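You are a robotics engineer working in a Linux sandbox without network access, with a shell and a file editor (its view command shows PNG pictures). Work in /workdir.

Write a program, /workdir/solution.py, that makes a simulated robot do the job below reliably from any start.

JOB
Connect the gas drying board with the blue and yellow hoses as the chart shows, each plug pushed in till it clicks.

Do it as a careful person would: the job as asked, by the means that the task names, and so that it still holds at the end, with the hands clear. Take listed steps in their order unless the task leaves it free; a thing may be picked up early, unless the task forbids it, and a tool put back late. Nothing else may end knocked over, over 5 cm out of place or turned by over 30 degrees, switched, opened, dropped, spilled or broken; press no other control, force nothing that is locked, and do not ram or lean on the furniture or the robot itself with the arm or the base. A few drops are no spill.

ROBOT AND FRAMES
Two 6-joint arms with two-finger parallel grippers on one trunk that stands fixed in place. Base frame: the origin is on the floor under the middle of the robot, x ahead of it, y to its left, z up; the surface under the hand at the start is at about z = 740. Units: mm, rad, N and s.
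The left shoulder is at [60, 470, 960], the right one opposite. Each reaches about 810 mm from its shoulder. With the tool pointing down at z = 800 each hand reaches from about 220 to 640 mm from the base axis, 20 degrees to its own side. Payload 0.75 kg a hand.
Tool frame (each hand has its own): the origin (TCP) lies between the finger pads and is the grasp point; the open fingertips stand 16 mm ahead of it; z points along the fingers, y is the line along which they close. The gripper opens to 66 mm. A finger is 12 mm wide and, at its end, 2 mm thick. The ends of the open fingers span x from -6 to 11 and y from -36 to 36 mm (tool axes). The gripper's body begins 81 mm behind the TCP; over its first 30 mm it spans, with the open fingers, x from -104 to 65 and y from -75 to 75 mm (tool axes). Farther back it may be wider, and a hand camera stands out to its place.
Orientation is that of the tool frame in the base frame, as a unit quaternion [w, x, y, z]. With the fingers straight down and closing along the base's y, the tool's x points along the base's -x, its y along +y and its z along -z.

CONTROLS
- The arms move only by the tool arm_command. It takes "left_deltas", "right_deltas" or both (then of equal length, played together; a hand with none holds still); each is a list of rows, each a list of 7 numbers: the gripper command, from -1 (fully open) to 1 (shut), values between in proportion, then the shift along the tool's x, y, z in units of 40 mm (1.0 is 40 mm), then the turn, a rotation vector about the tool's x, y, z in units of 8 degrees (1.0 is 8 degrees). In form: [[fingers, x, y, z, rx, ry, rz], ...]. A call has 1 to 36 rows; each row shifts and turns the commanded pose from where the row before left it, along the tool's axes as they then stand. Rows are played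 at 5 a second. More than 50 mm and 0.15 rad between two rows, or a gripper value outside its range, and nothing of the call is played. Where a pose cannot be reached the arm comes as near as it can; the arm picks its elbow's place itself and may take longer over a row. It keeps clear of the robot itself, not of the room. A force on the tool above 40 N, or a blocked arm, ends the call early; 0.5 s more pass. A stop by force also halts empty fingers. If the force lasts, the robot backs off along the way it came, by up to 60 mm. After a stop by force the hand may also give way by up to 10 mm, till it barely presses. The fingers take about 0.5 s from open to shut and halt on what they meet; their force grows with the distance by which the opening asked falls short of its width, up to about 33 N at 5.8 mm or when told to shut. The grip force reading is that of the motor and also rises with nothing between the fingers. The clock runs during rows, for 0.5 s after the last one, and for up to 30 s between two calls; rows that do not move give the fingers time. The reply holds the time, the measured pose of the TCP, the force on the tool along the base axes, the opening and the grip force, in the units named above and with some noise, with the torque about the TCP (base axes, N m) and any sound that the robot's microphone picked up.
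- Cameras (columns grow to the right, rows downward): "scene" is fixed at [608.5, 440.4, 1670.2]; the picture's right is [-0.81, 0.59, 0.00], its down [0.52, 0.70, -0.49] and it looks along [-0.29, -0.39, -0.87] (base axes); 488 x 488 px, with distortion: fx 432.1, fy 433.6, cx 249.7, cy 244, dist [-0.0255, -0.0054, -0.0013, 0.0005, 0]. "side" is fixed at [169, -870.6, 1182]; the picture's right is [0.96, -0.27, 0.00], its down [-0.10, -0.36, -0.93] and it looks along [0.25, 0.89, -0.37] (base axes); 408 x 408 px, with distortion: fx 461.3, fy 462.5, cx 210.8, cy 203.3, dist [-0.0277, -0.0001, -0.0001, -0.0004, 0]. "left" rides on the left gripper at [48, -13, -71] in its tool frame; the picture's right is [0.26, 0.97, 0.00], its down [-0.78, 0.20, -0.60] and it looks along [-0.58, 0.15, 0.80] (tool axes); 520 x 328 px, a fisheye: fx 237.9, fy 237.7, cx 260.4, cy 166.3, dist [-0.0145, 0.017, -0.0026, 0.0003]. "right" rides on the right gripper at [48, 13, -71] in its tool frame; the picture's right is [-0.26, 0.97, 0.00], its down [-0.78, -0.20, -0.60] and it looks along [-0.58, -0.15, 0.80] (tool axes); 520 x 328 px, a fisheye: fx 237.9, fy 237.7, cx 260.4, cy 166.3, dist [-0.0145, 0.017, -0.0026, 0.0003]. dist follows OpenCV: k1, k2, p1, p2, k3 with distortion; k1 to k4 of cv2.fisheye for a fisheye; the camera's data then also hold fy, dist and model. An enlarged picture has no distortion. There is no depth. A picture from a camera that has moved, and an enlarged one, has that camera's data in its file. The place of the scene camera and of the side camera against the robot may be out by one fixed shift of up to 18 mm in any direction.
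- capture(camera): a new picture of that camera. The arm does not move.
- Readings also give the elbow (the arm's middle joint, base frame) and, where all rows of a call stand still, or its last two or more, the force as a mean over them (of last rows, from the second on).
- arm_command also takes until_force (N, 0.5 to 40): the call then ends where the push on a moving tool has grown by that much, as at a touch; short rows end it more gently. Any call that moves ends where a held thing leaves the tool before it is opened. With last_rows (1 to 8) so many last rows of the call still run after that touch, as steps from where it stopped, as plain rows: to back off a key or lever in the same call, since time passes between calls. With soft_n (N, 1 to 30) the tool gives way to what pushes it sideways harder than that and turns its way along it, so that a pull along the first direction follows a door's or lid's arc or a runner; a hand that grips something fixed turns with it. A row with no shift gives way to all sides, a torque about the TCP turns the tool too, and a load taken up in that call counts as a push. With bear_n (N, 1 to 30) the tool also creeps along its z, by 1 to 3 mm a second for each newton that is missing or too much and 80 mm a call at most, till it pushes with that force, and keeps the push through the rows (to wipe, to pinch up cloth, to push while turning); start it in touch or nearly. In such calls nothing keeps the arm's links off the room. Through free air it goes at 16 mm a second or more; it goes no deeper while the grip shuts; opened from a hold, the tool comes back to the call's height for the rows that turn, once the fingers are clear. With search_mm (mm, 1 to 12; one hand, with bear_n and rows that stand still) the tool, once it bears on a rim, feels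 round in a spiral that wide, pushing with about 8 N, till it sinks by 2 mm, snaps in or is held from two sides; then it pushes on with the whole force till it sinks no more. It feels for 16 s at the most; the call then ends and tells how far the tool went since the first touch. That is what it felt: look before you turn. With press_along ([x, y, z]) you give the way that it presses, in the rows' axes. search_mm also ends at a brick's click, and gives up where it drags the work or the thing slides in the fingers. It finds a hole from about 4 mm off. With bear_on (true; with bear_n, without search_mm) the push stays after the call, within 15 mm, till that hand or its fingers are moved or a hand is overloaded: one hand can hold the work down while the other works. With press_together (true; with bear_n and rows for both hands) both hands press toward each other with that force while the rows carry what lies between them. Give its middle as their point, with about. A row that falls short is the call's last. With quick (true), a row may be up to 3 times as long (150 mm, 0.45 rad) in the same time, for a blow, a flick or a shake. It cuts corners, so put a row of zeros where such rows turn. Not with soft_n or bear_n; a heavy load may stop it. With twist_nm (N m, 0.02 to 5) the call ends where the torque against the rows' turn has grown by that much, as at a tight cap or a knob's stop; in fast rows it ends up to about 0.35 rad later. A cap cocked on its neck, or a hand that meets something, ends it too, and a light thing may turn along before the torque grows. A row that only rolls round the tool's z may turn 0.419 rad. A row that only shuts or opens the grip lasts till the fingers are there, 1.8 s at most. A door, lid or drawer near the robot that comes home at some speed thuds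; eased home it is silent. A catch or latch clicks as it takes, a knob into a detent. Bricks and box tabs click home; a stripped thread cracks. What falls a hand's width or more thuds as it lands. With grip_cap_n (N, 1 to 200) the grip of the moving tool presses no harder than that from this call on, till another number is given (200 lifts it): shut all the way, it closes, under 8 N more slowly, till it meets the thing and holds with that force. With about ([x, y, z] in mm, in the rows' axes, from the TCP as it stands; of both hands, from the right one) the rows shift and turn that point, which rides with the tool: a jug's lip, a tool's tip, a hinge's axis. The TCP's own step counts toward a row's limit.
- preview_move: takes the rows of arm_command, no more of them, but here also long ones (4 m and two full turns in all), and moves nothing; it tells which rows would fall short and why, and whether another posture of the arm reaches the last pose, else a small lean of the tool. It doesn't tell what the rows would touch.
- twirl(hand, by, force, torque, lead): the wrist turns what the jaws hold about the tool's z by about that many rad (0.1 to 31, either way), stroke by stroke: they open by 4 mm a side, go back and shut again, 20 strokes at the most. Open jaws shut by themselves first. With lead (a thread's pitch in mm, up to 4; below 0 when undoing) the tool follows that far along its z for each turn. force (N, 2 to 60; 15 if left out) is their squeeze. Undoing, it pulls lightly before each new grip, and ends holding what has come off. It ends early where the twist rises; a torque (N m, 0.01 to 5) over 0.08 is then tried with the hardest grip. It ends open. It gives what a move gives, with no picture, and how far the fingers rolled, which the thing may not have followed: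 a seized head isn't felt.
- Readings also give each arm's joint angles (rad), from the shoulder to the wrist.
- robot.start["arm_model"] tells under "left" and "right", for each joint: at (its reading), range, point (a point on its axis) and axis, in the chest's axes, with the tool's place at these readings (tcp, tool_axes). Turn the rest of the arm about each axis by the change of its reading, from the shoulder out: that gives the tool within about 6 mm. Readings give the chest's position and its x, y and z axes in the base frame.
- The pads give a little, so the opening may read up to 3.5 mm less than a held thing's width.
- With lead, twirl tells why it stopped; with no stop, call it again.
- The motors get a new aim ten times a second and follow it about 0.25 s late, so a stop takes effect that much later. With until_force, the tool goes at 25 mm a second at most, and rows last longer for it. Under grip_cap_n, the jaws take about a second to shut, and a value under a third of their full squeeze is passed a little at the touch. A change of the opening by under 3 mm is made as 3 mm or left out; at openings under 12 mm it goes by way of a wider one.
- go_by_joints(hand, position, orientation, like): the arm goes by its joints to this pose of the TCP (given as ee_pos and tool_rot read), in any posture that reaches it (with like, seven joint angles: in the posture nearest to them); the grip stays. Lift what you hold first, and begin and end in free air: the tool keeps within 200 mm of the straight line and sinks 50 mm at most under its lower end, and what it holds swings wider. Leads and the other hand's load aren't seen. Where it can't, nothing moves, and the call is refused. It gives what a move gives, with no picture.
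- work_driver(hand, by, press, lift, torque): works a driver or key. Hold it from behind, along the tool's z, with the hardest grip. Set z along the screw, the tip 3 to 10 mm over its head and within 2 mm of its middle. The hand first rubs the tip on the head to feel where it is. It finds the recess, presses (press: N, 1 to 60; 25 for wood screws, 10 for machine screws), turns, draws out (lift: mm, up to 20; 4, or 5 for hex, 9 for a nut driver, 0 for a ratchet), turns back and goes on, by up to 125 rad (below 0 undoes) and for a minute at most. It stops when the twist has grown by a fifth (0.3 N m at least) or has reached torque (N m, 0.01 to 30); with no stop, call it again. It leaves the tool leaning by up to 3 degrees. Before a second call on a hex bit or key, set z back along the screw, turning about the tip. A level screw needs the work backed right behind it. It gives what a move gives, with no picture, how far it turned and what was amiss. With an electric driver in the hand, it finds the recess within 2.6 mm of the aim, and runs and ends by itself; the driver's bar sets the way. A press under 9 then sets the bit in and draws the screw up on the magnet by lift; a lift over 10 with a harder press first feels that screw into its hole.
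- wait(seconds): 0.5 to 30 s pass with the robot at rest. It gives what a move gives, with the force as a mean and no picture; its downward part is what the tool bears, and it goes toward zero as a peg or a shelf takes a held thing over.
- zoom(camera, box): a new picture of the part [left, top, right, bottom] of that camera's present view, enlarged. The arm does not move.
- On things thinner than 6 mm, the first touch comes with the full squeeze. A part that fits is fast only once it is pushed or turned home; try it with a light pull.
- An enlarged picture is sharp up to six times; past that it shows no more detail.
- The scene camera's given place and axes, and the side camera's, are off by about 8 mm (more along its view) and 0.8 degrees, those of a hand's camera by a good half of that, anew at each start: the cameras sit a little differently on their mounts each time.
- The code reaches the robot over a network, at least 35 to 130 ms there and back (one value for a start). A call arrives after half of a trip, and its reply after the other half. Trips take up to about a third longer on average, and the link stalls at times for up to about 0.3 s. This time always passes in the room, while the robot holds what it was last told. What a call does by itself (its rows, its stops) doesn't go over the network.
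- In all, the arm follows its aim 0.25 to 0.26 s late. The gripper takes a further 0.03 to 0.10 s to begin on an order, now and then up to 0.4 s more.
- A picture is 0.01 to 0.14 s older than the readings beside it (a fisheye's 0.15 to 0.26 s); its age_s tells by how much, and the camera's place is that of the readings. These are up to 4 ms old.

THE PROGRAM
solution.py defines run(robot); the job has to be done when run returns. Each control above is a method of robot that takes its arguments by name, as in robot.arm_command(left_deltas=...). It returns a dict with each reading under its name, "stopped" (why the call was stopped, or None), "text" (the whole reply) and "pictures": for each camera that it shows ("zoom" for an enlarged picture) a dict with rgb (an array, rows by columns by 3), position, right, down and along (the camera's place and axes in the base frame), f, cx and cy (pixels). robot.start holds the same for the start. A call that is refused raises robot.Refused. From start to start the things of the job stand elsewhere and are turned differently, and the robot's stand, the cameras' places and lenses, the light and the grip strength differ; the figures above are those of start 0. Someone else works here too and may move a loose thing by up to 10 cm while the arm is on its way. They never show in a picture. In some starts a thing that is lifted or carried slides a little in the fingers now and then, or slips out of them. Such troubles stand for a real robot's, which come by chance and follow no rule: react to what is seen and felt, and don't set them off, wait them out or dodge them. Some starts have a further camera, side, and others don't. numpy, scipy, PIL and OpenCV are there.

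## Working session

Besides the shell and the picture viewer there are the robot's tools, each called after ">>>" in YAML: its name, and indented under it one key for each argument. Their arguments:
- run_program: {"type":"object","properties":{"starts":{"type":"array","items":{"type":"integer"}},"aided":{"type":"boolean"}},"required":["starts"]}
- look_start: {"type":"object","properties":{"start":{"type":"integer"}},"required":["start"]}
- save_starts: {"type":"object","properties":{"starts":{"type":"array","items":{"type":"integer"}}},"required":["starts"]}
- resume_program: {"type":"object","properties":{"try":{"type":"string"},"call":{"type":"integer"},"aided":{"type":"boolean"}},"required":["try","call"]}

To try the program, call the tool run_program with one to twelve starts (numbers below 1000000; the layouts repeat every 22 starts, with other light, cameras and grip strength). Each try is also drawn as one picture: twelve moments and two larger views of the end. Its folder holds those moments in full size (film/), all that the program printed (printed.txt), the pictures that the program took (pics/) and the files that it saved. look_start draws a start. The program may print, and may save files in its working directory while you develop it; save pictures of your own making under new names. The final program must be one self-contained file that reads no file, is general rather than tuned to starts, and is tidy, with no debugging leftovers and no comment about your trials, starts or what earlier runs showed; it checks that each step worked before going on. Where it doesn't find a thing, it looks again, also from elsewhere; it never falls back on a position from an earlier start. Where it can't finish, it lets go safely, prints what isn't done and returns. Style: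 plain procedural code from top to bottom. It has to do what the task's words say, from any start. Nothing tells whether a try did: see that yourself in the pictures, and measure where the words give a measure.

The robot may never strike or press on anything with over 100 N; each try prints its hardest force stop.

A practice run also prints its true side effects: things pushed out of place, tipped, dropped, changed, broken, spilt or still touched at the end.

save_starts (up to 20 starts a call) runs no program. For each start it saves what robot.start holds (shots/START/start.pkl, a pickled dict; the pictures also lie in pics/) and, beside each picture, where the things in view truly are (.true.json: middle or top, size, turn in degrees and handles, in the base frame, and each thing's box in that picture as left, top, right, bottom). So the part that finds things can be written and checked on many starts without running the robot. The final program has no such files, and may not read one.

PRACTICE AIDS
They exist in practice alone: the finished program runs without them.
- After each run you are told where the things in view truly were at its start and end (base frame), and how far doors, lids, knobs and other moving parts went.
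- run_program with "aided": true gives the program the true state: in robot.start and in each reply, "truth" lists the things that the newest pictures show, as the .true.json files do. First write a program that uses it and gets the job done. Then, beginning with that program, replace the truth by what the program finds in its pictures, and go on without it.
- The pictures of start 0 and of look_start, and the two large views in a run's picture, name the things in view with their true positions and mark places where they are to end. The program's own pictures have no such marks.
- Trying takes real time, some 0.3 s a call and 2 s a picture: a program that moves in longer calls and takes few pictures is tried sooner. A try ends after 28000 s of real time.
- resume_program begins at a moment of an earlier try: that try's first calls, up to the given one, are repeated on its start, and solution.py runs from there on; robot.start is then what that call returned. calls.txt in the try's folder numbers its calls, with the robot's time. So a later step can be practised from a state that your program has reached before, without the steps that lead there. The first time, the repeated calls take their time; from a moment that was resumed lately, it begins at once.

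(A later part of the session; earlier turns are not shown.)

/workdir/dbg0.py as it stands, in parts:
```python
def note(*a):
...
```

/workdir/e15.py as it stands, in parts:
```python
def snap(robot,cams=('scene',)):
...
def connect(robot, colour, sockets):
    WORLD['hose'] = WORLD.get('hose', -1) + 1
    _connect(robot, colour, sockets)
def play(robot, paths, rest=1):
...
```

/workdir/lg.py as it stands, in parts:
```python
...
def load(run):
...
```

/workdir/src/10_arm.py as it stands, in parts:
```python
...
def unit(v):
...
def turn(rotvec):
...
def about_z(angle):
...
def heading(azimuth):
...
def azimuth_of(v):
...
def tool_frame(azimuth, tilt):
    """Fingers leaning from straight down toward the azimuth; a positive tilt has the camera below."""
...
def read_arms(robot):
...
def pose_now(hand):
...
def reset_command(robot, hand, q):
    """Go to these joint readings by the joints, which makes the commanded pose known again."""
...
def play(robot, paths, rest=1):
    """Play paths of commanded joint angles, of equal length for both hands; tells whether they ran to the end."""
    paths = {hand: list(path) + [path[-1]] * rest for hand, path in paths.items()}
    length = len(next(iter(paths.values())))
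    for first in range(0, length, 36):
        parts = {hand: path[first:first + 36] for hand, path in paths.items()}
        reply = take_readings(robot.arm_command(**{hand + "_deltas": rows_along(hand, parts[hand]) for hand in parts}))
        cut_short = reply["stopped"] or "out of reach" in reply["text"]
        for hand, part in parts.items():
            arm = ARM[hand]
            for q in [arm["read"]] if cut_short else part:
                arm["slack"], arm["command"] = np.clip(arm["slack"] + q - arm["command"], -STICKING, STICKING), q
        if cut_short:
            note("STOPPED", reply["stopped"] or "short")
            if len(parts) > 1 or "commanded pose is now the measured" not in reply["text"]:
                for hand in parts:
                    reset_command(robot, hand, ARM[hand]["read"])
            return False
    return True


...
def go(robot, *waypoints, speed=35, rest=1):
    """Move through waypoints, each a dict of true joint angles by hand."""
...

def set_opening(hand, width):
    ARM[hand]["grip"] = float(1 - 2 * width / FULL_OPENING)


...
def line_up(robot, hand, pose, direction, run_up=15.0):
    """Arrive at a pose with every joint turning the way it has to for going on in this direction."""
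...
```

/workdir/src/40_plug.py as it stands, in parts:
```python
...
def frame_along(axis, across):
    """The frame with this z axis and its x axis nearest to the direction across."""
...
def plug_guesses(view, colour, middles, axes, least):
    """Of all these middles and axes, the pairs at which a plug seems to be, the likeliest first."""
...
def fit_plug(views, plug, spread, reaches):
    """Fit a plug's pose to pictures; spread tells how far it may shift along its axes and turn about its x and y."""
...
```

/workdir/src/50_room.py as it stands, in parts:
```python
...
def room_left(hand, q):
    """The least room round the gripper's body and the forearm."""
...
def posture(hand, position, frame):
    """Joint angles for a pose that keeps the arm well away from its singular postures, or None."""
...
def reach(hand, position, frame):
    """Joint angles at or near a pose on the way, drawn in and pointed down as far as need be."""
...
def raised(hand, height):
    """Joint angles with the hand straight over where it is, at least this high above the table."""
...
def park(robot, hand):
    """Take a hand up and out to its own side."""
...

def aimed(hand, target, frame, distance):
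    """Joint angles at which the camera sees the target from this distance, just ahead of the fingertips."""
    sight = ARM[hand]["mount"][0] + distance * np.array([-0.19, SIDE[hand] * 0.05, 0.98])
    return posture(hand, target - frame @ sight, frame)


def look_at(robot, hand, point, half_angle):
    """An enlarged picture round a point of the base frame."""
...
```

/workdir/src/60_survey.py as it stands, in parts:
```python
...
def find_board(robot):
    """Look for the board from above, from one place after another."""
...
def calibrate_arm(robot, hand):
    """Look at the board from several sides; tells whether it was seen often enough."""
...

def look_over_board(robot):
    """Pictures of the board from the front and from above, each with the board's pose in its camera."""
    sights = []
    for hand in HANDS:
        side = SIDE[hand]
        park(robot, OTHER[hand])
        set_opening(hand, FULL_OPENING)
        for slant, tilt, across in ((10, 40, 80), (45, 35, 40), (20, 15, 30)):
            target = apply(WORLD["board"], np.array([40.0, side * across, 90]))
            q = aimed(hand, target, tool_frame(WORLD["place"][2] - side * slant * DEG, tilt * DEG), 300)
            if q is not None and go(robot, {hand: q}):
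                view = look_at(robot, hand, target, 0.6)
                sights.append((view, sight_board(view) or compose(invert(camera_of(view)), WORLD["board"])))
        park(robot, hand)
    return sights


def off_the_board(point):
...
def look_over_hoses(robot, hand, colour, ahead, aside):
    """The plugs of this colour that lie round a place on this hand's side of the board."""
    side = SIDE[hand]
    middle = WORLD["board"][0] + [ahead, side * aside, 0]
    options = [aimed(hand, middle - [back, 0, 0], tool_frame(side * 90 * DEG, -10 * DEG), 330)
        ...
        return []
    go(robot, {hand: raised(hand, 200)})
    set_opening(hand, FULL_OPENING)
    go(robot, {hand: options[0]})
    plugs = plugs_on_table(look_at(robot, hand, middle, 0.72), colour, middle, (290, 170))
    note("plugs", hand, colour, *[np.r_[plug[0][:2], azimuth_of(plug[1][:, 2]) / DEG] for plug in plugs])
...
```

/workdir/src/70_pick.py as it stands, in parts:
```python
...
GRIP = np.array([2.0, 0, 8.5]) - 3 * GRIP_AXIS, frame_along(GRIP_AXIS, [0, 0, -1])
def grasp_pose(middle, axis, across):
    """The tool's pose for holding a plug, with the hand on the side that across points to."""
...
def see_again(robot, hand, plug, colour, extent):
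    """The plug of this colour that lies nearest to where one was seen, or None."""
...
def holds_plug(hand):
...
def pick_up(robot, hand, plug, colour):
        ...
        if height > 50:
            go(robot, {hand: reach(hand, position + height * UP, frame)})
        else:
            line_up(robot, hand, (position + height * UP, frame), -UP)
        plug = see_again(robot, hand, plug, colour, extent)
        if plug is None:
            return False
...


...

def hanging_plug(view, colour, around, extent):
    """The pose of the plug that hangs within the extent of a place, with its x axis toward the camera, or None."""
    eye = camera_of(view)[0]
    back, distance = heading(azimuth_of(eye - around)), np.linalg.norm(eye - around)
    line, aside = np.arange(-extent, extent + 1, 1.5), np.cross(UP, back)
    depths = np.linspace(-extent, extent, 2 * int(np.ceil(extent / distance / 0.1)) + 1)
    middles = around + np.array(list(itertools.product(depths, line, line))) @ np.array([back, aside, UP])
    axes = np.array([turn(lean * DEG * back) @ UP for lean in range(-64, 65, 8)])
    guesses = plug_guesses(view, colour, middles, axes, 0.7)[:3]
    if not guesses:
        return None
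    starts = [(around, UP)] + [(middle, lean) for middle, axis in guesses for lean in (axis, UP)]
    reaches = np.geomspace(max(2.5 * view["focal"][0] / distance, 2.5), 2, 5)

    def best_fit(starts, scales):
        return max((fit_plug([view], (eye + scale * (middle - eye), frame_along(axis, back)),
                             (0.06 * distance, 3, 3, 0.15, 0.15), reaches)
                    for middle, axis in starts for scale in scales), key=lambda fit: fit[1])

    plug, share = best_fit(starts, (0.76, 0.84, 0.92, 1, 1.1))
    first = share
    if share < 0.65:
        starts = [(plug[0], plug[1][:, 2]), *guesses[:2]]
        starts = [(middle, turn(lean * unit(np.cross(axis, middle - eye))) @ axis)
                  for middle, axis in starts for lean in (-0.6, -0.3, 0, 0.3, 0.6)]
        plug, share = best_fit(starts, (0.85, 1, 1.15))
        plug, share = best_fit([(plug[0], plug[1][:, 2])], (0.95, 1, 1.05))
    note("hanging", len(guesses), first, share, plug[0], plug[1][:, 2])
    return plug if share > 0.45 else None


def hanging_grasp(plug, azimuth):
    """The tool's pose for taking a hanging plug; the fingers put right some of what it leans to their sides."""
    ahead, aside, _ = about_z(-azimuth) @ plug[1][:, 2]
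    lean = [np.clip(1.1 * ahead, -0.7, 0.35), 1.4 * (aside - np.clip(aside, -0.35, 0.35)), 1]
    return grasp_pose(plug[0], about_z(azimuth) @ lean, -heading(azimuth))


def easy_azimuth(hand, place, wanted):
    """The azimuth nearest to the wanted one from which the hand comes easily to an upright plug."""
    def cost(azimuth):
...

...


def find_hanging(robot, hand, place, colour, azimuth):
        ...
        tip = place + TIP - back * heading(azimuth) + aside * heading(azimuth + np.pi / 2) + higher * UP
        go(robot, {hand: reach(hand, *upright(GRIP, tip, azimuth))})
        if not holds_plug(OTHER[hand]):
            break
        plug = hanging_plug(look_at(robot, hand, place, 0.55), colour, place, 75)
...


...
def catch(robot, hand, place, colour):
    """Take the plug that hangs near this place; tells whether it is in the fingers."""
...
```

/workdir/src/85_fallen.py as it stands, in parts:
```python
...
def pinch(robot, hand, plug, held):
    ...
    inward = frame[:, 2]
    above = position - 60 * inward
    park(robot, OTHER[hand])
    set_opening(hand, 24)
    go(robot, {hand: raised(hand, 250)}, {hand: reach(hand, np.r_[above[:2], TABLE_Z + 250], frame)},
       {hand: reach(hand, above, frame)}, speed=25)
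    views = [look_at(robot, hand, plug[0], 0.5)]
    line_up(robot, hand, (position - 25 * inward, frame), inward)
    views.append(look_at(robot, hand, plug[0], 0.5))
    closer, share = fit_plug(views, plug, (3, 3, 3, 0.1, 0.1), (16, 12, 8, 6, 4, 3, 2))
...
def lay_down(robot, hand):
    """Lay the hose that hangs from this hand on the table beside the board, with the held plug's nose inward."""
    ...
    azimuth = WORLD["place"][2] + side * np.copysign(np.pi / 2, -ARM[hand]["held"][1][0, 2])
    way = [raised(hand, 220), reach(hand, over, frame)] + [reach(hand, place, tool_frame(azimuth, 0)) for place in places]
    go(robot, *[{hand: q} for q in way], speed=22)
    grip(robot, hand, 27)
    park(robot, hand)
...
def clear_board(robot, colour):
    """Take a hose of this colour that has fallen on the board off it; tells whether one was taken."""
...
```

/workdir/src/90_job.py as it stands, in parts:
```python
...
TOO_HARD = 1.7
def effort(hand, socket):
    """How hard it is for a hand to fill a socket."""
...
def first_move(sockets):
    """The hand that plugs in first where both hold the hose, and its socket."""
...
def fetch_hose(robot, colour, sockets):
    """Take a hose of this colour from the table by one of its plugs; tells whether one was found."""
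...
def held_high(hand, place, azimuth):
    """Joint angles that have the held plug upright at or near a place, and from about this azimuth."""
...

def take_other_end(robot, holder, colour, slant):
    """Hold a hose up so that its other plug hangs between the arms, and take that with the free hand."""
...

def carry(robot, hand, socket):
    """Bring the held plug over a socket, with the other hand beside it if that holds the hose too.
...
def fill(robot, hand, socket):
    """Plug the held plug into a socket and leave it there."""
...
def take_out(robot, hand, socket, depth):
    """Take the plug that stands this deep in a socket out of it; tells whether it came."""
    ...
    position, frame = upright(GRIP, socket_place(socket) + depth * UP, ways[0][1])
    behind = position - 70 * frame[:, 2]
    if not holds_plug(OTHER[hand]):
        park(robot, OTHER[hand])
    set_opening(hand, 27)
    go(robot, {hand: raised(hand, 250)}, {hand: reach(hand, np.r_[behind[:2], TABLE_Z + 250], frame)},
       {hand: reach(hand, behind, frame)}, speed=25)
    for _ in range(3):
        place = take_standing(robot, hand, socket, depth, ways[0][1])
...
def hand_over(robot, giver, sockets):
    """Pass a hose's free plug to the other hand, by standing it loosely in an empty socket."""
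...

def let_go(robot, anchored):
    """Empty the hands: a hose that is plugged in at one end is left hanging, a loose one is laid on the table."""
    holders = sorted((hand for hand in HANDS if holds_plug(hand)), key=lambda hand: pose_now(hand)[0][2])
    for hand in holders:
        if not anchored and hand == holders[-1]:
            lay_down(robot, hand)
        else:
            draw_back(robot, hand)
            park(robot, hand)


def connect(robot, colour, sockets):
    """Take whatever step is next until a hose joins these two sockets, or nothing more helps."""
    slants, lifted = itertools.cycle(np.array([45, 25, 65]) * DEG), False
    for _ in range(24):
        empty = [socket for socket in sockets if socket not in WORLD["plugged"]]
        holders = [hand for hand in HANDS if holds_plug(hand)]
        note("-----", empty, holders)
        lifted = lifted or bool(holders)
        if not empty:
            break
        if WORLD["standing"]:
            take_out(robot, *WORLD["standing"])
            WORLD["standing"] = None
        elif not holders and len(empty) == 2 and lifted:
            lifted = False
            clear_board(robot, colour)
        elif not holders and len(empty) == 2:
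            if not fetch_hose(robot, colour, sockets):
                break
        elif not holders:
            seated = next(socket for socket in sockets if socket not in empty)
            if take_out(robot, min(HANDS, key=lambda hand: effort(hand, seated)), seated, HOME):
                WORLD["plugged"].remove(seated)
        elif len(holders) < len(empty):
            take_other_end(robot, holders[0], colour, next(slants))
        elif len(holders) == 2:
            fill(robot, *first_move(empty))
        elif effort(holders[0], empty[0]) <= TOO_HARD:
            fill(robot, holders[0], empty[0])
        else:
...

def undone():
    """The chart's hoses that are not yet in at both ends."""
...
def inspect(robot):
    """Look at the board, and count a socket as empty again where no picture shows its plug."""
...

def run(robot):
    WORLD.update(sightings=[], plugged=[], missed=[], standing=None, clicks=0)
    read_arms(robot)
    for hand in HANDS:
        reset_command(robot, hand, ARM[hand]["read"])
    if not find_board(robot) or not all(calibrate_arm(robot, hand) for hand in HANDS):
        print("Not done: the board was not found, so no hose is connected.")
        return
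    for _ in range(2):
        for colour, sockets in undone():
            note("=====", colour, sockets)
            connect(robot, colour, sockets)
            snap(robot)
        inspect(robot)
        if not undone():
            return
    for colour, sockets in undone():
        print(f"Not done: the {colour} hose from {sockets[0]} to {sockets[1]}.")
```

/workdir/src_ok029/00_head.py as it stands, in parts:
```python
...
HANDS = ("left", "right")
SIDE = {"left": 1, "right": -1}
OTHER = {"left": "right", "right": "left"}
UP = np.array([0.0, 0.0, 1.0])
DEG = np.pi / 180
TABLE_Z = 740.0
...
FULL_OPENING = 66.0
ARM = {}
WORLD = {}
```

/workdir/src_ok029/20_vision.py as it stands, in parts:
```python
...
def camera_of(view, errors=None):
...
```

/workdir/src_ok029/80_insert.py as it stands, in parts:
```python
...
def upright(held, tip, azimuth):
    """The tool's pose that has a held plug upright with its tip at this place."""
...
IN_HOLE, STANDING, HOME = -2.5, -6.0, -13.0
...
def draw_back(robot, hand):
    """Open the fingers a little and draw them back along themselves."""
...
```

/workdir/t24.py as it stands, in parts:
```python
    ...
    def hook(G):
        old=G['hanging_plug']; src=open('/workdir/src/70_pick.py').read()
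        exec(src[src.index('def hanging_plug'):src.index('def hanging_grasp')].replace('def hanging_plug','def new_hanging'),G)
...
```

```bash
cd /workdir && ls shots/9 shots/9/pics | head -20; python - <<'EOF'
import json,glob
d=json.load(open(glob.glob('/workdir/shots/9/**/*scene*.true.json',recursive=True)[0])); print(str(d)[:900])
EOF
```

```text
shots/9:
pics
start.pkl

shots/9/pics:
000_left.json
000_left.png
000_left.true.json
000_right.json
000_right.png
000_right.true.json
000_scene.json
000_scene.png
000_scene.true.json
000_side.json
000_side.png
000_side.true.json
{'time_s': 0.0, 'things': [{'name': 'blue gas hose', 'centre': [308.0, 336.0, 743.0], 'corners': [[339.0, 388.0, 742.0], [310.0, 397.0, 742.0], [267.0, 271.0, 747.0], [306.0, 259.0, 747.0]], 'top_z': 747.0, 'box': [315, 350, 350, 425]}, {'name': 'blue hose plug', 'centre': [261.0, 249.0, 747.0], 'size': [14.0, 14.0, 49.0], 'yaw': 159.0, 'tilt': 90, 'foot_top_z': [740.0, 754.0], 'box': [330, 333, 338, 351]}, {'name': 'blue hose plug', 'centre': [299.0, 238.0, 747.0], 'size': [14.0, 14.0, 49.0], 'yaw': -8.0, 'tilt': 90, 'foot_top_z': [740.0, 754.0], 'box': [310, 335, 319, 353]}, {'name': 'blue gas hose', 'centre': [316.0, -364.0, 743.0], 'corners': [[354.0, -412.0, 742.0], [306.0, -289.0, 747.0], [269.0, -304.0, 747.0], [326.0, -424.0, 742.0]], 'top_z': 747.0, 'box': [196, 136, 227, 162]}, {'name': 'blue hose plug', 'centre': [260.0, -284.0, 747.0], 'size': [14.0, 14.0, 49.0], 'yaw': 26.0,
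```

```bash
cd /workdir && cat > t44.py <<'EOF'
import re,glob,json,numpy as np,sys
for f in sorted(sum([glob.glob(f'runs/{a}*/notes.txt') for a in sys.argv[1:]],[])):
    s=int(f.split('start')[1].split('/')[0])%22; tr=[]
    for j in glob.glob(f'shots/{s}/pics/*.true.json'):
        tr+=[t['centre'][:2] for t in json.load(open(j))['things'] if 'plug' in t['name']]
    tr=np.array(tr); out=[]
    for l in open(f):
        w=l.split()
        if len(w)>3 and w[1]=='plugs':
            P=np.array([[float(x) for x in m.split()][:2] for m in re.findall(r'\[([^\]]*)\]',l)]).reshape(-1,2)
            if len(P):
                d=np.linalg.norm(P[:,None]-tr,axis=2).min(1)
                if d.max()>12: out.append(f'{w[0]}{w[2][0]}{w[3][0]}:{np.sort(d)[-2:].round()}')
    print(f[5:-10],' '.join(out),end=' | ')
EOF
python t44.py 025 026 027 029; python -c "
import json,glob
print({t['name'] for j in glob.glob('/workdir/shots/9/pics/*.true.json') for t in json.load(open(j))['things']})"
```

```text
025_start12 96ry:[64. 81.] 161ly:[50. 79.] | 025_start7 98ry:[57. 65.] 168ly:[50. 71.] | 026_start1 98ry:[39. 39.] 162ly:[48. 60.] | 026_start17 102ry:[79. 88.] 166ly:[66. 79.] 486rb:[ 3. 18.] | 026_start19 94ry:[49. 57.] 157ly:[54. 56.] 174ly:[50. 57.] | 026_start2 117ry:[57. 87.] 228ly:[21. 51.] | 026_start20 94ry:[51. 66.] 160ly:[37. 49.] | 026_start7 100ry:[60. 66.] 168ly:[45. 69.] 457rb:[76. 81.] 520rb:[80. 87.] | 027_start44 95ry:[66. 84.] 162ly:[49. 57.] | 027_start47 91ry:[52. 63.] 156ly:[32. 70.] 369rb:[13. 13.] 455rb:[12. 12.] | 027_start52 111ry:[52. 64.] 170ly:[39. 63.] | 027_start53 98ry:[53. 76.] 171ly:[43. 67.] | 027_start57 130ry:[73. 78.] 193ly:[39. 75.] | 027_start59 102ry:[64. 79.] 164ly:[36. 67.] | 029_start48 92ry:[69. 91.] 154ly:[49. 50.] | 029_start49 95ry:[34.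 42.] 155ly:[60. 69.] | 029_start50 93ry:[33. 51.] 160ly:[68. 79.] | 029_start54 93ry:[73. 77.] 157ly:[49. 60.] | 029_start55 33lb:[14. 15.] 97ry:[81. 86.] 156ly:[38. 72.] 223lb:[13. 14.] 289lb:[14. 15.] | 029_start58 91ry:[86. 95.] 156ly:[66. 78.] | 029_start60 96ry:[69. 93.] 158ly:[72. 78.] 359rb:[13. 15.] 418rb:[15. 15.] | 029_start62 97ry:[52. 67.] 164ly:[60. 61.] 350rb:[ 3. 15.] | 029_start65 111ry:[44. 81.] 170ly:[ 73. 102.] | {'yellow gas hose', 'blue hose plug', 'blue gas hose'}
```

```bash
cd /workdir && python - <<'EOF'
def sub(f,a,b):
    s=open(f).read(); assert s.count(a)==1,(f,a,s.count(a)); open(f,'w').write(s.replace(a,b))
f='src/70_pick.py'
s=open(f).read()
a=s.index('def hanging_plug'); b=s.index('def easy_azimuth')
s=s[:a]+'''def hanging_plug(view, colour, around, extent):
    """The pose of the plug that hangs within the extent of a place, with its x axis toward the camera, or None."""
    eye = camera_of(view)[0]
    back, distance = heading(azimuth_of(eye - around)), np.linalg.norm(eye - around)
    line = np.arange(-extent, extent + 1, 1.5)
    depths = np.linspace(-extent, extent, 2 * int(np.ceil(extent / distance / 0.1)) + 1)
    middles = around + np.array(list(itertools.product(depths, line, line))) @ np.array([back, np.cross(UP, back), UP])
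    axes = np.array([turn(lean * DEG * back) @ UP for lean in range(-64, 65, 8)])
    guesses = plug_guesses(view, colour, middles, axes, 0.7)[:3]
    if not guesses:
        return None
    reaches = np.geomspace(max(2.5 * view["focal"][0] / distance, 2.5), 2, 5)

    def best_fit(starts, scales):
        fits = [fit_plug([view], (eye + scale * (middle - eye), frame_along(axis, back)),
                         (0.06 * distance, 3, 3, 0.15, 0.15), reaches) for middle, axis in starts for scale in scales]
        fits = [(plug, share * (np.linalg.norm(plug[0] - around) < 1.3 * extent + 20)) for plug, share in fits]
        return max(fits, key=lambda fit: fit[1])

    starts = [(around, UP)] + [(middle, lean) for middle, axis in guesses for lean in (axis, UP)]
    plug, share = best_fit(starts, (0.76, 0.84, 0.92, 1, 1.1))
    first = share
    if share < 0.65:
        # On a kinked hose the plug also leans toward the camera or away from it.
        starts = [(middle, turn(lean * unit(np.cross(axis, middle - eye))) @ axis)
                  for middle, axis in [(plug[0], plug[1][:, 2]), *guesses[:2]] for lean in (-0.6, -0.3, 0, 0.3, 0.6)]
        plug, share = best_fit(starts, (0.85, 1, 1.15))
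        plug, share = best_fit([(plug[0], plug[1][:, 2])], (0.95, 1, 1.05))
    note("hanging", len(guesses), first, share, plug[0], plug[1][:, 2])
    return plug if share > 0.45 else None


def hanging_grasp(hand, plug, azimuth):
    """The tool's pose for taking a hanging plug; the fingers put right some of what it leans to their sides."""
    ahead, aside, up = about_z(-azimuth) @ plug[1][:, 2]
    aside -= np.clip(aside, -0.3, 0.3)
    for share in np.linspace(1, 0, 6):
        position, frame = grasp_pose(plug[0], about_z(azimuth) @ [share * ahead, share * aside, up], -heading(azimuth))
        ends = [posture(hand, position - back * heading(azimuth), frame) for back in (0, 65)]
        if all(q is not None and room_left(hand, q) > 0 for q in ends):
            break
    return position, frame


'''+s[b:]
s=s.replace('hanging_grasp(plug, azimuth)','hanging_grasp(hand, plug, azimuth)')
open(f,'w').write(s)
sub(f,'''        go(robot, {hand: reach(hand, *upright(GRIP, tip, azimuth))})
        if not holds_plug(OTHER[hand]):
''','''        if not go(robot, {hand: reach(hand, *upright(GRIP, tip, azimuth))}) or not holds_plug(OTHER[hand]):
''')
sub(f,'''            go(robot, {hand: reach(hand, position + height * UP, frame)})
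        else:
            line_up(robot, hand, (position + height * UP, frame), -UP)
        plug = see_again(robot, hand, plug, colour, extent)
''','''            arrived = go(robot, {hand: reach(hand, position + height * UP, frame)})
        else:
            arrived = line_up(robot, hand, (position + height * UP, frame), -UP)
        plug = see_again(robot, hand, plug, colour, extent) if arrived else None
''')
sub('src/10_arm.py','''            note("STOPPED", reply["stopped"] or "short")
''','''            note("STOPPED", reply["stopped"] or "short")
            WORLD["stops"] += 1
''')
sub('src/10_arm.py','''def set_opening(hand, width):''','''def follow(robot, hand, angles, speed=22):
    """Move one hand through a list of true joint angles."""
    return go(robot, *[{hand: q} for q in angles], speed=speed)


def set_opening(hand, width):''')
sub('src/50_room.py','''def aimed(''','''def come_down_to(robot, hand, position, frame):
    """Take a hand over what stands on the table, and down to a pose; tells whether it got there."""
    over = reach(hand, np.r_[position[:2], TABLE_Z + 250], frame)
    return follow(robot, hand, [raised(hand, 250), over, reach(hand, position, frame)], 25)


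def aimed(''')
f='src/85_fallen.py'
sub(f,'''    above = position - 60 * inward
''','')
sub(f,'''    go(robot, {hand: raised(hand, 250)}, {hand: reach(hand, np.r_[above[:2], TABLE_Z + 250], frame)},
       {hand: reach(hand, above, frame)}, speed=25)
    views = [look_at(robot, hand, plug[0], 0.5)]
    line_up(robot, hand, (position - 25 * inward, frame), inward)
''','''    if not come_down_to(robot, hand, position - 60 * inward, frame):
        return False
    views = [look_at(robot, hand, plug[0], 0.5)]
    if not line_up(robot, hand, (position - 25 * inward, frame), inward):
        return False
''')
sub(f,'''    way = [raised(hand, 220), reach(hand, over, frame)] + [reach(hand, place, tool_frame(azimuth, 0)) for place in places]
    go(robot, *[{hand: q} for q in way], speed=22)
''','''    lowering = [reach(hand, place, tool_frame(azimuth, 0)) for place in places]
    follow(robot, hand, [raised(hand, 220), reach(hand, over, frame), *lowering])
''')
f='src/90_job.py'
s=open(f).read()
a=s.index('def take_other_end'); b=s.index('def carry')
s=s[:a]+'''def take_other_end(robot, holder, colour, variant):
    """Hold a hose up so that its other plug hangs between the arms, and take that with the free hand.

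    A variant of -1 or 1 lifts it to one side and turns it, for a hose that catches or a plug that hangs badly.
    """
    catcher, board = OTHER[holder], WORLD["board"][0]
    inward = -SIDE[holder] * (45 + 20 * variant) * DEG
    park(robot, catcher)
    position, frame = pose_now(holder)
    middle = np.array([np.clip(board[0] - 20, 340, 455), board[1] / 2 + SIDE[holder] * 20, TABLE_Z + 485])
    over = position - 60 * unit(frame[:, 2] * [1, 1, 0]) * off_the_board(position)
    over = np.array([np.clip(over[0], board[0] - 10, board[0] + 40), over[1] + 70 * variant, TABLE_Z + 390])
    hoist = [raised(holder, 140), reach(holder, over, frame), held_high(holder, over + 95 * UP, inward)]
    if follow(robot, holder, (hoist if position[2] < over[2] else []) + [held_high(holder, middle, inward)]):
        position, frame = pose_now(holder)
        catch(robot, catcher, position + 45 * unit(frame[:, 2] * [1, 1, 0]) - 240 * UP, colour)


'''+s[b:]
a=s.index('def let_go'); b=s.index('def undone')
s=s[:a]+'''def let_go(robot, anchored):
    """Empty and park the hands: a hose that is plugged in at one end is left hanging, a loose one is laid down."""
    for hand in sorted(HANDS, key=lambda hand: (holds_plug(hand), pose_now(hand)[0][2])):
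        if holds_plug(hand) and (anchored or holds_plug(OTHER[hand])):
            draw_back(robot, hand)
        elif holds_plug(hand):
            lay_down(robot, hand)
        park(robot, hand)


def connect(robot, colour, sockets):
    """Take whatever step is next until a hose joins these two sockets, or nothing more helps; tells which."""
    variants, lifted, stops = itertools.cycle((0, -1, 1)), False, WORLD["stops"]
    for _ in range(24):
        empty = [socket for socket in sockets if socket not in WORLD["plugged"]]
        holders = [hand for hand in HANDS if holds_plug(hand)]
        note("-----", empty, holders)
        if not empty or WORLD["stops"] > stops + 6:
            break
        if WORLD["standing"]:
            take_out(robot, *WORLD["standing"])
            WORLD["standing"] = None
        elif not holders and len(empty) == 1:
            seated = next(socket for socket in sockets if socket not in empty)
            if take_out(robot, min(HANDS, key=lambda hand: effort(hand, seated)), seated, HOME):
                WORLD["plugged"].remove(seated)
        elif not holders and lifted:
            clear_board(robot, colour)
        elif not holders:
            if not fetch_hose(robot, colour, sockets):
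                break
        elif len(holders) < len(empty):
            take_other_end(robot, holders[0], colour, next(variants))
        elif len(holders) == 2:
            fill(robot, *first_move(empty))
        elif effort(holders[0], empty[0]) <= TOO_HARD:
            fill(robot, holders[0], empty[0])
        else:
            hand_over(robot, holders[0], sockets)
        lifted = bool(holders)
    let_go(robot, any(socket in WORLD["plugged"] for socket in sockets))
    return all(socket in WORLD["plugged"] for socket in sockets)


'''+s[b:]
a=s.index('def run(')
s=s[:a]+'''def run(robot):
    WORLD.update(plugged=[], missed=[], standing=None, clicks=0, stops=0)
    read_arms(robot)
    for hand in HANDS:
        reset_command(robot, hand, ARM[hand]["read"])
    ready = survey(robot)
    for _ in range(2):
        for colour, sockets in undone():
            note("=====", colour, sockets)
            ready = ready and (connect(robot, colour, sockets) or survey(robot))
            snap(robot)
        if ready:
            inspect(robot)
        if not undone():
            return
    let_go(robot, False)
    for colour, sockets in undone():
        print(f"Not done: the {colour} hose from {sockets[0]} to {sockets[1]}.")
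'''
open(f,'w').write(s)
sub(f,'''    behind = position - 70 * frame[:, 2]
''','')
sub(f,'''    go(robot, {hand: raised(hand, 250)}, {hand: reach(hand, np.r_[behind[:2], TABLE_Z + 250], frame)},
       {hand: reach(hand, behind, frame)}, speed=25)
''','''    if not come_down_to(robot, hand, position - 70 * frame[:, 2], frame):
        return False
''')
f='src/60_survey.py'
sub(f,'''def look_over_board''','''def survey(robot):
    """Find the board afresh and calibrate both arms on it; tells whether that worked."""
    WORLD["sightings"] = []
    for hand in HANDS:
        set_opening(hand, FULL_OPENING)
    if find_board(robot) and all(calibrate_arm(robot, hand) for hand in HANDS):
        return True
    print("The board was not found.")
    return False


def look_over_board''')
sub(f,'''    go(robot, {hand: raised(hand, 200)})
    set_opening(hand, FULL_OPENING)
    go(robot, {hand: options[0]})
''','''    go(robot, {hand: raised(hand, 200)})
    set_opening(hand, FULL_OPENING)
    go(robot, {hand: options[0]})
''')
s=open('e15.py').read()
s=s.replace("    _connect(robot, colour, sockets)","    return _connect(robot, colour, sockets)")
open('e15.py','w').write(s)
sub('lg.py','clicks=0)','clicks=0, stops=0)')
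EOF
./mk.sh e15.py; grep -n "def park" -A10 src/50_room.py
```

```text
49:def parked(hand):
50-    return inverse(hand, np.array([340.0, SIDE[hand] * 380, 1050]), tool_frame(0, 0))
51-
52-
53-def reach(hand, position, frame):
54-    """Joint angles at or near a pose on the way, drawn in and pointed down as far as need be."""
55-    inward, downward = unit((ARM[hand]["shoulder"] - position) * [1, 1, 0]), np.cross(frame[:, 2], -UP)
56-    changes = itertools.product(range(-100, 300, 10), np.linspace(0, 1, 11))
57-    for pull, dip in sorted(changes, key=lambda change: abs(change[0]) + 150 * change[1]):
58-        q = posture(hand, position + pull * inward, turn(dip * downward) @ frame)
59-        if q is not None:
--
70:def park(robot, hand):
71-    """Take a hand up and out to its own side."""
72-    if np.abs(angles_now(hand) - parked(hand)).max() > 0.1:
73-        go(robot, {hand: raised(hand, 250)}, {hand: parked(hand)})
74-        if np.abs(ARM[hand]["command"] - ARM[hand]["read"]).max() > 0.06:
75-            note("adrift", hand, ARM[hand]["command"] - ARM[hand]["read"])
76-            reset_command(robot, hand, ARM[hand]["command"])
77-
78-
79-def come_down_to(robot, hand, position, frame):
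80-    """Take a hand over what stands on the table, and down to a pose; tells whether it got there."""
```

>>> run_program:
  starts: [9,15,13]

```text
start 9: the program ran to its end; ended at 2497 s after 1397 calls; force stops 0; side effects: none; picture: runs/033_start9/film.png
truly, at the start (base frame, mm): blue gas hose middle [308.0, 336.0, 743.0]; blue hose plug middle [261.0, 249.0, 747.0], turned 159.0 degrees; blue hose plug middle [299.0, 238.0, 747.0], turned -8.0 degrees; blue gas hose middle [316.0, -364.0, 743.0]; blue hose plug middle [260.0, -284.0, 747.0], turned 26.0 degrees; blue hose plug middle [297.0, -268.0, 747.0], turned -160.0 degrees; blue gas hose middle [445.0, 356.0, 743.0]; blue hose plug middle [450.0, 258.0, 747.0], turned -170.0 degrees; blue hose plug middle [489.0, 268.0, 747.0], turned 19.0 degrees; blue gas hose middle [477.0, -383.0, 743.0]; blue hose plug middle [463.0, -286.0, 747.0], turned -1.0 degrees; blue hose plug middle [503.0, -289.0, 747.0], turned 173.0 degrees; blue gas hose middle [542.0, 329.0, 743.0]; blue hose plug middle [562.0, 233.0, 747.0], turned -161.0 degrees; blue hose plug middle [599.0, 248.0, 747.0], turned 28.0 degrees; yellow gas hose middle [371.0, 359.0, 755.0]
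truly, at the end (base frame, mm): blue gas hose middle [434.0, 40.0, 873.0]; blue hose plug middle [353.0, 12.0, 800.0], turned -7.0 degrees; blue hose plug middle [440.0, 105.0, 855.0], turned -179.0 degrees; blue gas hose middle [398.0, -100.0, 873.0]; blue hose plug middle [357.0, -77.0, 800.0], turned 161.0 degrees; blue hose plug middle [359.0, -133.0, 800.0], turned 2.0 degrees; blue gas hose middle [468.0, -5.0, 870.0]; blue hose plug middle [441.0, 71.0, 855.0], turned 163.0 degrees; blue hose plug middle [447.0, -95.0, 855.0], turned 12.0 degrees; blue gas hose middle [431.0, -90.0, 861.0]; blue hose plug middle [355.0, -43.0, 800.0], turned 72.0 degrees; blue hose plug middle [448.0, -129.0, 855.0], turned -28.0 degrees; blue gas hose middle [389.0, 64.0, 856.0]; blue hose plug middle [352.0, 46.0, 800.0], turned 79.0 degrees; blue hose plug middle [349.0, 136.0, 800.0], turned -107.0 degrees; yellow gas hose middle [362.0, 35.0, 838.0]

start 15: the program ran to its end; ended at 2482 s after 1310 calls; force stops 6, the hardest at 42 N; side effects: none; picture: runs/033_start15/film.png
truly, at the start (base frame, mm): blue gas hose middle [385.0, 312.0, 743.0]; blue hose plug middle [375.0, 214.0, 747.0], turned -179.0 degrees; blue hose plug middle [415.0, 218.0, 747.0], turned 11.0 degrees; blue gas hose middle [425.0, -395.0, 743.0]; blue hose plug middle [382.0, -307.0, 747.0], turned 17.0 degrees; blue hose plug middle [420.0, -297.0, 747.0], turned -169.0 degrees; blue gas hose middle [539.0, 353.0, 743.0]; blue hose plug middle [547.0, 255.0, 747.0], turned -168.0 degrees; blue hose plug middle [586.0, 266.0, 747.0], turned 21.0 degrees; blue gas hose middle [595.0, -402.0, 743.0]; blue hose plug middle [554.0, -312.0, 747.0], turned 16.0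 degrees; blue hose plug middle [593.0, -304.0, 747.0], turned -170.0 degrees; blue gas hose middle [679.0, 340.0, 743.0]; blue hose plug middle [642.0, 249.0, 747.0], turned 165.0 degrees; blue hose plug middle [681.0, 242.0, 747.0], turned -6.0 degrees; yellow gas hose middle [475.0, 315.0, 743.0]
truly, at the end (base frame, mm): blue gas hose middle [595.0, 1.0, 912.0]; blue hose plug middle [566.0, -90.0, 855.0], turned 40.0 degrees; blue hose plug middle [548.0, 75.0, 855.0], turned -173.0 degrees; blue gas hose middle [487.0, -90.0, 793.0]; blue hose plug middle [506.0, -112.0, 755.0], turned 162.0 degrees; blue hose plug middle [471.0, -45.0, 800.0], turned 90.0 degrees; blue gas hose middle [533.0, 82.0, 861.0]; blue hose plug middle [544.0, 108.0, 855.0], turned -132.0 degrees; blue hose plug middle [464.0, 10.0, 801.0], turned -35.0 degrees; blue gas hose middle [527.0, -113.0, 842.0]; blue hose plug middle [480.0, -135.0, 800.0], turned 83.0 degrees; blue hose plug middle [474.0, -79.0, 800.0], turned -80.0 degrees; blue gas hose middle [496.0, 120.0, 843.0]; blue hose plug middle [450.0, 133.0, 800.0], turned -46.0 degrees; blue hose plug middle [461.0, 44.0, 800.0], turned -63.0 degrees; yellow gas hose middle [537.0, 54.0, 850.0]
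Not done: the blue hose from SIEVE OUT to FILTER IN.

start 13: the program ran to its end; ended at 1637 s after 914 calls; force stops 8, the hardest at 42 N; side effects: none; picture: runs/033_start13/film.png
truly, at the start (base frame, mm): blue gas hose middle [336.0, 502.0, 743.0]; blue hose plug middle [304.0, 409.0, 747.0], turned 168.0 degrees; blue hose plug middle [344.0, 404.0, 747.0], turned -3.0 degrees; blue gas hose middle [325.0, -237.0, 743.0]; blue hose plug middle [309.0, -140.0, 747.0], turned 1.0 degrees; blue hose plug middle [349.0, -142.0, 747.0], turned 175.0 degrees; blue gas hose middle [528.0, 477.0, 743.0]; blue hose plug middle [491.0, 386.0, 747.0], turned 165.0 degrees; blue hose plug middle [531.0, 379.0, 747.0], turned -6.0 degrees; blue gas hose middle [563.0, -249.0, 743.0]; blue hose plug middle [536.0, -154.0, 747.0], turned 7.0 degrees; blue hose plug middle [576.0, -151.0, 747.0], turned -179.0 degrees; blue gas hose middle [627.0, 456.0, 743.0]; blue hose plug middle [574.0, 373.0, 747.0], turned 155.0 degrees; blue hose plug middle [612.0, 359.0, 747.0], turned -16.0 degrees; yellow gas hose middle [455.0, 465.0, 743.0]
truly, at the end (base frame, mm): blue gas hose middle [485.0, 208.0, 857.0]; blue hose plug middle [493.0, 255.0, 855.0], turned 19.0 degrees; blue hose plug middle [403.0, 167.0, 800.0], turned -177.0 degrees; blue gas hose middle [445.0, 45.0, 874.0]; blue hose plug middle [403.0, 77.0, 800.0], turned 163.0 degrees; blue hose plug middle [402.0, 21.0, 800.0], turned -6.0 degrees; blue gas hose middle [513.0, 150.0, 866.0]; blue hose plug middle [493.0, 222.0, 855.0], turned 179.0 degrees; blue hose plug middle [493.0, 56.0, 855.0], turned 24.0 degrees; blue gas hose middle [475.0, 54.0, 861.0]; blue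 hose plug middle [493.0, 21.0, 855.0], turned 15.0 degrees; blue hose plug middle [403.0, 111.0, 800.0], turned -178.0 degrees; blue gas hose middle [431.0, 234.0, 841.0]; blue hose plug middle [403.0, 201.0, 800.0], turned 177.0 degrees; blue hose plug middle [404.0, 291.0, 801.0], turned 14.0 degrees; yellow gas hose middle [431.0, 101.0, 825.0]
The board was not found.
Not done: the yellow hose from AIR B to CARBON IN.
```

```bash
cd /workdir; for r in 9 15 13; do python sm.py 033_start$r | sed 's/ slid@[0-9]*([^)]*)//g' | cut -c1-600 | head -14; done
```

```text
## 033_start9 

30 SILICA OUT SIEVE IN:  |30 |44l |57lr DROP@58r |61l |73lr click18w |89l click18w |104
105 CARBON OUT OUTLET CELL:  |105 |119r |131lr click18w |150r DROP@151r |154 out10.71 |166r |181lr click18 |200r click22 |218
219 AIR B CARBON IN:  |219 |233l |247lr DROP@248l |251r |264lr click18w |287r click18w |302
303 METER OUT SILICA IN:  |303 |316l |329lr NOCLICK NOCLICK NOCLICK |415lr NOCLICK click28w |465l DROP@466l |469 out18.18 |484l |496lr |509lr |527lr |546lr |563lr |576lr |588lr |601lr |615lr |636lr |653lr |666lr |681lr |695lr |718lr |735lr |750lr
802 AIR A METER IN:  |802 |818l DROP@819l |822 |836 |852l |865lr click22 |883l click22w |904
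905 SIEVE OUT FILTER IN:  |905 |919r |932lr click18w |955r DROP@956r |959 out5.78 |971r |986lr <<1000STOPPshort>> <<1001refus>> <<1001blockblocked>> |1001lr <<1007STOPPshort>> <<1008refus>> <<1008blockblocked>> <<1010STOPPshort>> <<1011refus>> <<1011blockblocked>> |1011lr |1011lr |1011lr |1011lr |1011lr |1011lr |1011lr |1011lr |1011lr |1011lr |1011lr |1011lr |1011lr |1011lr |1011lr |1011lr <<1013STOPPshort>> <<1014refus>>
1047 FILTER OUT OUTLET OVEN:  |1047 |1060r |1072lr |1081lr click18w |1097r DROP@1098r |1101 out8.76 |1113r |1124lr |1124lr |1124lr |1124lr |1124lr |1124lr |1124lr |1124lr |1124lr |1124lr |1124lr |1124lr |1124lr |1124lr |1124lr |1124lr |1124lr <<1126STOPPshort>>
1175 METER OUT SILICA IN:  |1175 |1189l |1201lr click18w |1219l click22 |1238
1239 SIEVE OUT FILTER IN:  |1239 |1252r |1269lr click22w |1288r click18w |1306
1307 FILTER OUT OUTLET OVEN:  |1307 |1321r |1333lr click18w |1354r click22 |1382
## 033_start15 Not done: the blue hose from SIEVE OUT to FILTER IN.

30 SILICA OUT SIEVE IN:  |30 |44l |56lr DROP@57r |60l |73lr click18w |90l click18w |108
109 CARBON OUT OUTLET CELL:  |109 |122r |134lr click22w |152r DROP@153r |156 <<169STOPPat 40 N>> out-4.69 out21.28 |182r |195lr click18 |213r click22 |232
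233 AIR B CARBON IN:  |233 |245l |257lr DROP@258l |261r |273lr click22w |294r click22w |313
314 METER OUT SILICA IN:  |314 |328l |342lr click18w |359l DROP@360l |363 out12.86 |376r |387lr click18w |404r NOCLICK UNSEEN@433 |433r UNSEEN@436 |436r UNSEEN@439 |439r <<467STOPPat 41 N>> NOCLICK UNSEEN@469 |469r UNSEEN@472 |472r <<497STOPPat 42 N>> NOCLICK closed0.0 |506 closed0.0 closed0.0 closed0.0 |532 out21.85 |545l |557lr click18 |572l click18w |588
589 AIR A METER IN:  |589 |608l DROP@609l |612 |624 |638l |651lr click22 |671l click22 |697
698 SIEVE OUT FILTER IN:  |698 |711r |724lr click18w |741r DROP@742r |745 out6.46 |757r UNSEEN@772 |772lr UNSEEN@775 |775lr <<783blockblocked>> |783lr |783lr |783lr |783lr |783lr |783lr |783lr |783lr |783lr |783lr |783lr |783lr |783lr |783lr |783lr |783lr <<785STOPPshort>>
819 FILTER OUT OUTLET OVEN:  |819 |832r |848lr |848lr |848lr |848lr |848lr |848lr |848lr |848lr |848lr |848lr |848lr |848lr |848lr |848lr |848lr |848lr |848lr |848lr |848lr |848lr |848lr |848lr
896 SIEVE OUT FILTER IN:  |896 UNSEEN@909 |909r |921lr <<922STOPPblocked>> |924lr click18w |944r UNSEEN@947 |947r UNSEEN@950 |950r UNSEEN@953 UNSEEN@955 |955r UNSEEN@958 |958r UNSEEN@961 |961r UNSEEN@964 |964r UNSEEN@967 |967r UNSEEN@970 |970r UNSEEN@973 |973r UNSEEN@976 |976r UNSEEN@979 |979r UNSEEN@982 |982r UNSEEN@985 |985r UNSEEN@988 |988r UNSEEN@991 |991r UNSEEN@994 |994r UNSEEN@997 |997r UNSEEN@1000 |1000r UNSEEN@1003 |1003r UNSEEN@1006
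1039 FILTER OUT OUTLET OVEN:  |1039 |1055r |1069lr <<1096STOPPat 40 N>> <<1123STOPPat 40 N>> |1136r out18.78 |1154r <<1155STOPPat 40 N>> <<1156STOPPleft the tool>> |1156 pinch@1169r closed3.4 pinch@1194r closed3.6 pinch@1219r closed1.9 |1230 |1243r |1255lr click25w |1280r click18w |1297
## 033_start13 The board was not found.
Not done: the yellow hose from AIR B to CARBON IN.

30 SILICA OUT SIEVE IN:  |30 |45l |58lr DROP@59r |62l |76lr click22w |93l click22 |118
119 CARBON OUT OUTLET CELL:  |119 |132r |144lr click22 |161r DROP@162r |165 out15.72 |180l |191lr click18w |210l click22 |227
228 AIR B CARBON IN:  |228 |241l |254lr DROP@255l |258r |270lr click18w |286r spare |301 out2.31 |314l <<315STOPPat 40 N>> |315l <<316STOPPat 40 N>> |316l <<317STOPPat 40 N>> |317l <<318STOPPat 40 N>> |318l <<319STOPPat 40 N>> |319l <<320STOPPat 40 N>> |320l <<321STOPPat 40 N>> |321l
352 METER OUT SILICA IN:  |352 |367l |380lr click18w |397r spare |414 UNSEEN@425 out13.64 |429l click22 |450
451 AIR A METER IN:  |451 |464l DROP@465l |468 |480 |493l |506lr |526lr click25w |556r spare |570 out13.83 |582l click22 |600
601 SIEVE OUT FILTER IN:  |601 |616r |628lr click22w |649r |665r click22w |685
686 FILTER OUT OUTLET OVEN:  |686 |699r |711lr |722lr |742lr |755lr click25w |783r <<808STOPPat 42 N>> NOCLICK click18 |827
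840 AIR B CARBON IN:  |840 out |854l |865lr click18w |883r spare |883r spare |883r spare |883r spare |883r spare |883r spare |883r spare |883r spare |883r spare |883r spare |883r spare |883r spare |883r spare |883r spare |883r spare |883r spare |883r spare |883r spare |883r spare |883r spare |883r spare
```

```bash
cd /workdir; ls -ld --time-style=full-iso runs/03[0-3]_start*/film.png runs/03[0-3]_start*/solution.py | awk '{print $6,$7,$9}' | sort | cut -c1-19,30-; ls -l --time-style=full-iso solution.py src | awk '{print $6,substr($7,1,8),$9}'
```

```text
1970-01-01 00:00:00 runs/030_start13/film.png
1970-01-01 00:00:00 runs/030_start15/film.png
1970-01-01 00:00:00 runs/030_start9/film.png
1970-01-01 00:00:00 runs/031_start13/film.png
1970-01-01 00:00:00 runs/031_start15/film.png
1970-01-01 00:00:00 runs/031_start9/film.png
1970-01-01 00:00:00 runs/032_start13/film.png
1970-01-01 00:00:00 runs/032_start15/film.png
1970-01-01 00:00:00 runs/032_start9/film.png
1970-01-01 00:00:00 runs/033_start13/film.png
1970-01-01 00:00:00 runs/033_start15/film.png
1970-01-01 00:00:00 runs/033_start9/film.png
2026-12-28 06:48:31 runs/030_start9/solution.py
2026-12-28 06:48:31 runs/030_start15/solution.py
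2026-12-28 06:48:32 runs/030_start13/solution.py
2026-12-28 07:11:59 runs/031_start15/solution.py
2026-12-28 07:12:00 runs/031_start13/solution.py
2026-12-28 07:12:00 runs/031_start9/solution.py
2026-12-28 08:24:33 runs/032_start15/solution.py
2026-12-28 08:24:34 runs/032_start13/solution.py
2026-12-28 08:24:34 runs/032_start9/solution.py
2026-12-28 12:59:25 runs/033_start9/solution.py
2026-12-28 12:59:26 runs/033_start15/solution.py
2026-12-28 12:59:26 runs/033_start13/solution.py
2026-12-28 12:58:44 solution.py
  
  
  
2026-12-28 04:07:55 00_head.py
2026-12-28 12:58:44 10_arm.py
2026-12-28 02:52:22 20_vision.py
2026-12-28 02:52:22 30_board.py
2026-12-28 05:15:18 35_calib.py
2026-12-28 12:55:42 40_plug.py
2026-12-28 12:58:44 50_room.py
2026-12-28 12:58:44 60_survey.py
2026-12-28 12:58:44 70_pick.py
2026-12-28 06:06:51 80_insert.py
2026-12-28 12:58:44 85_fallen.py
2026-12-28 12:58:44 90_job.py
```

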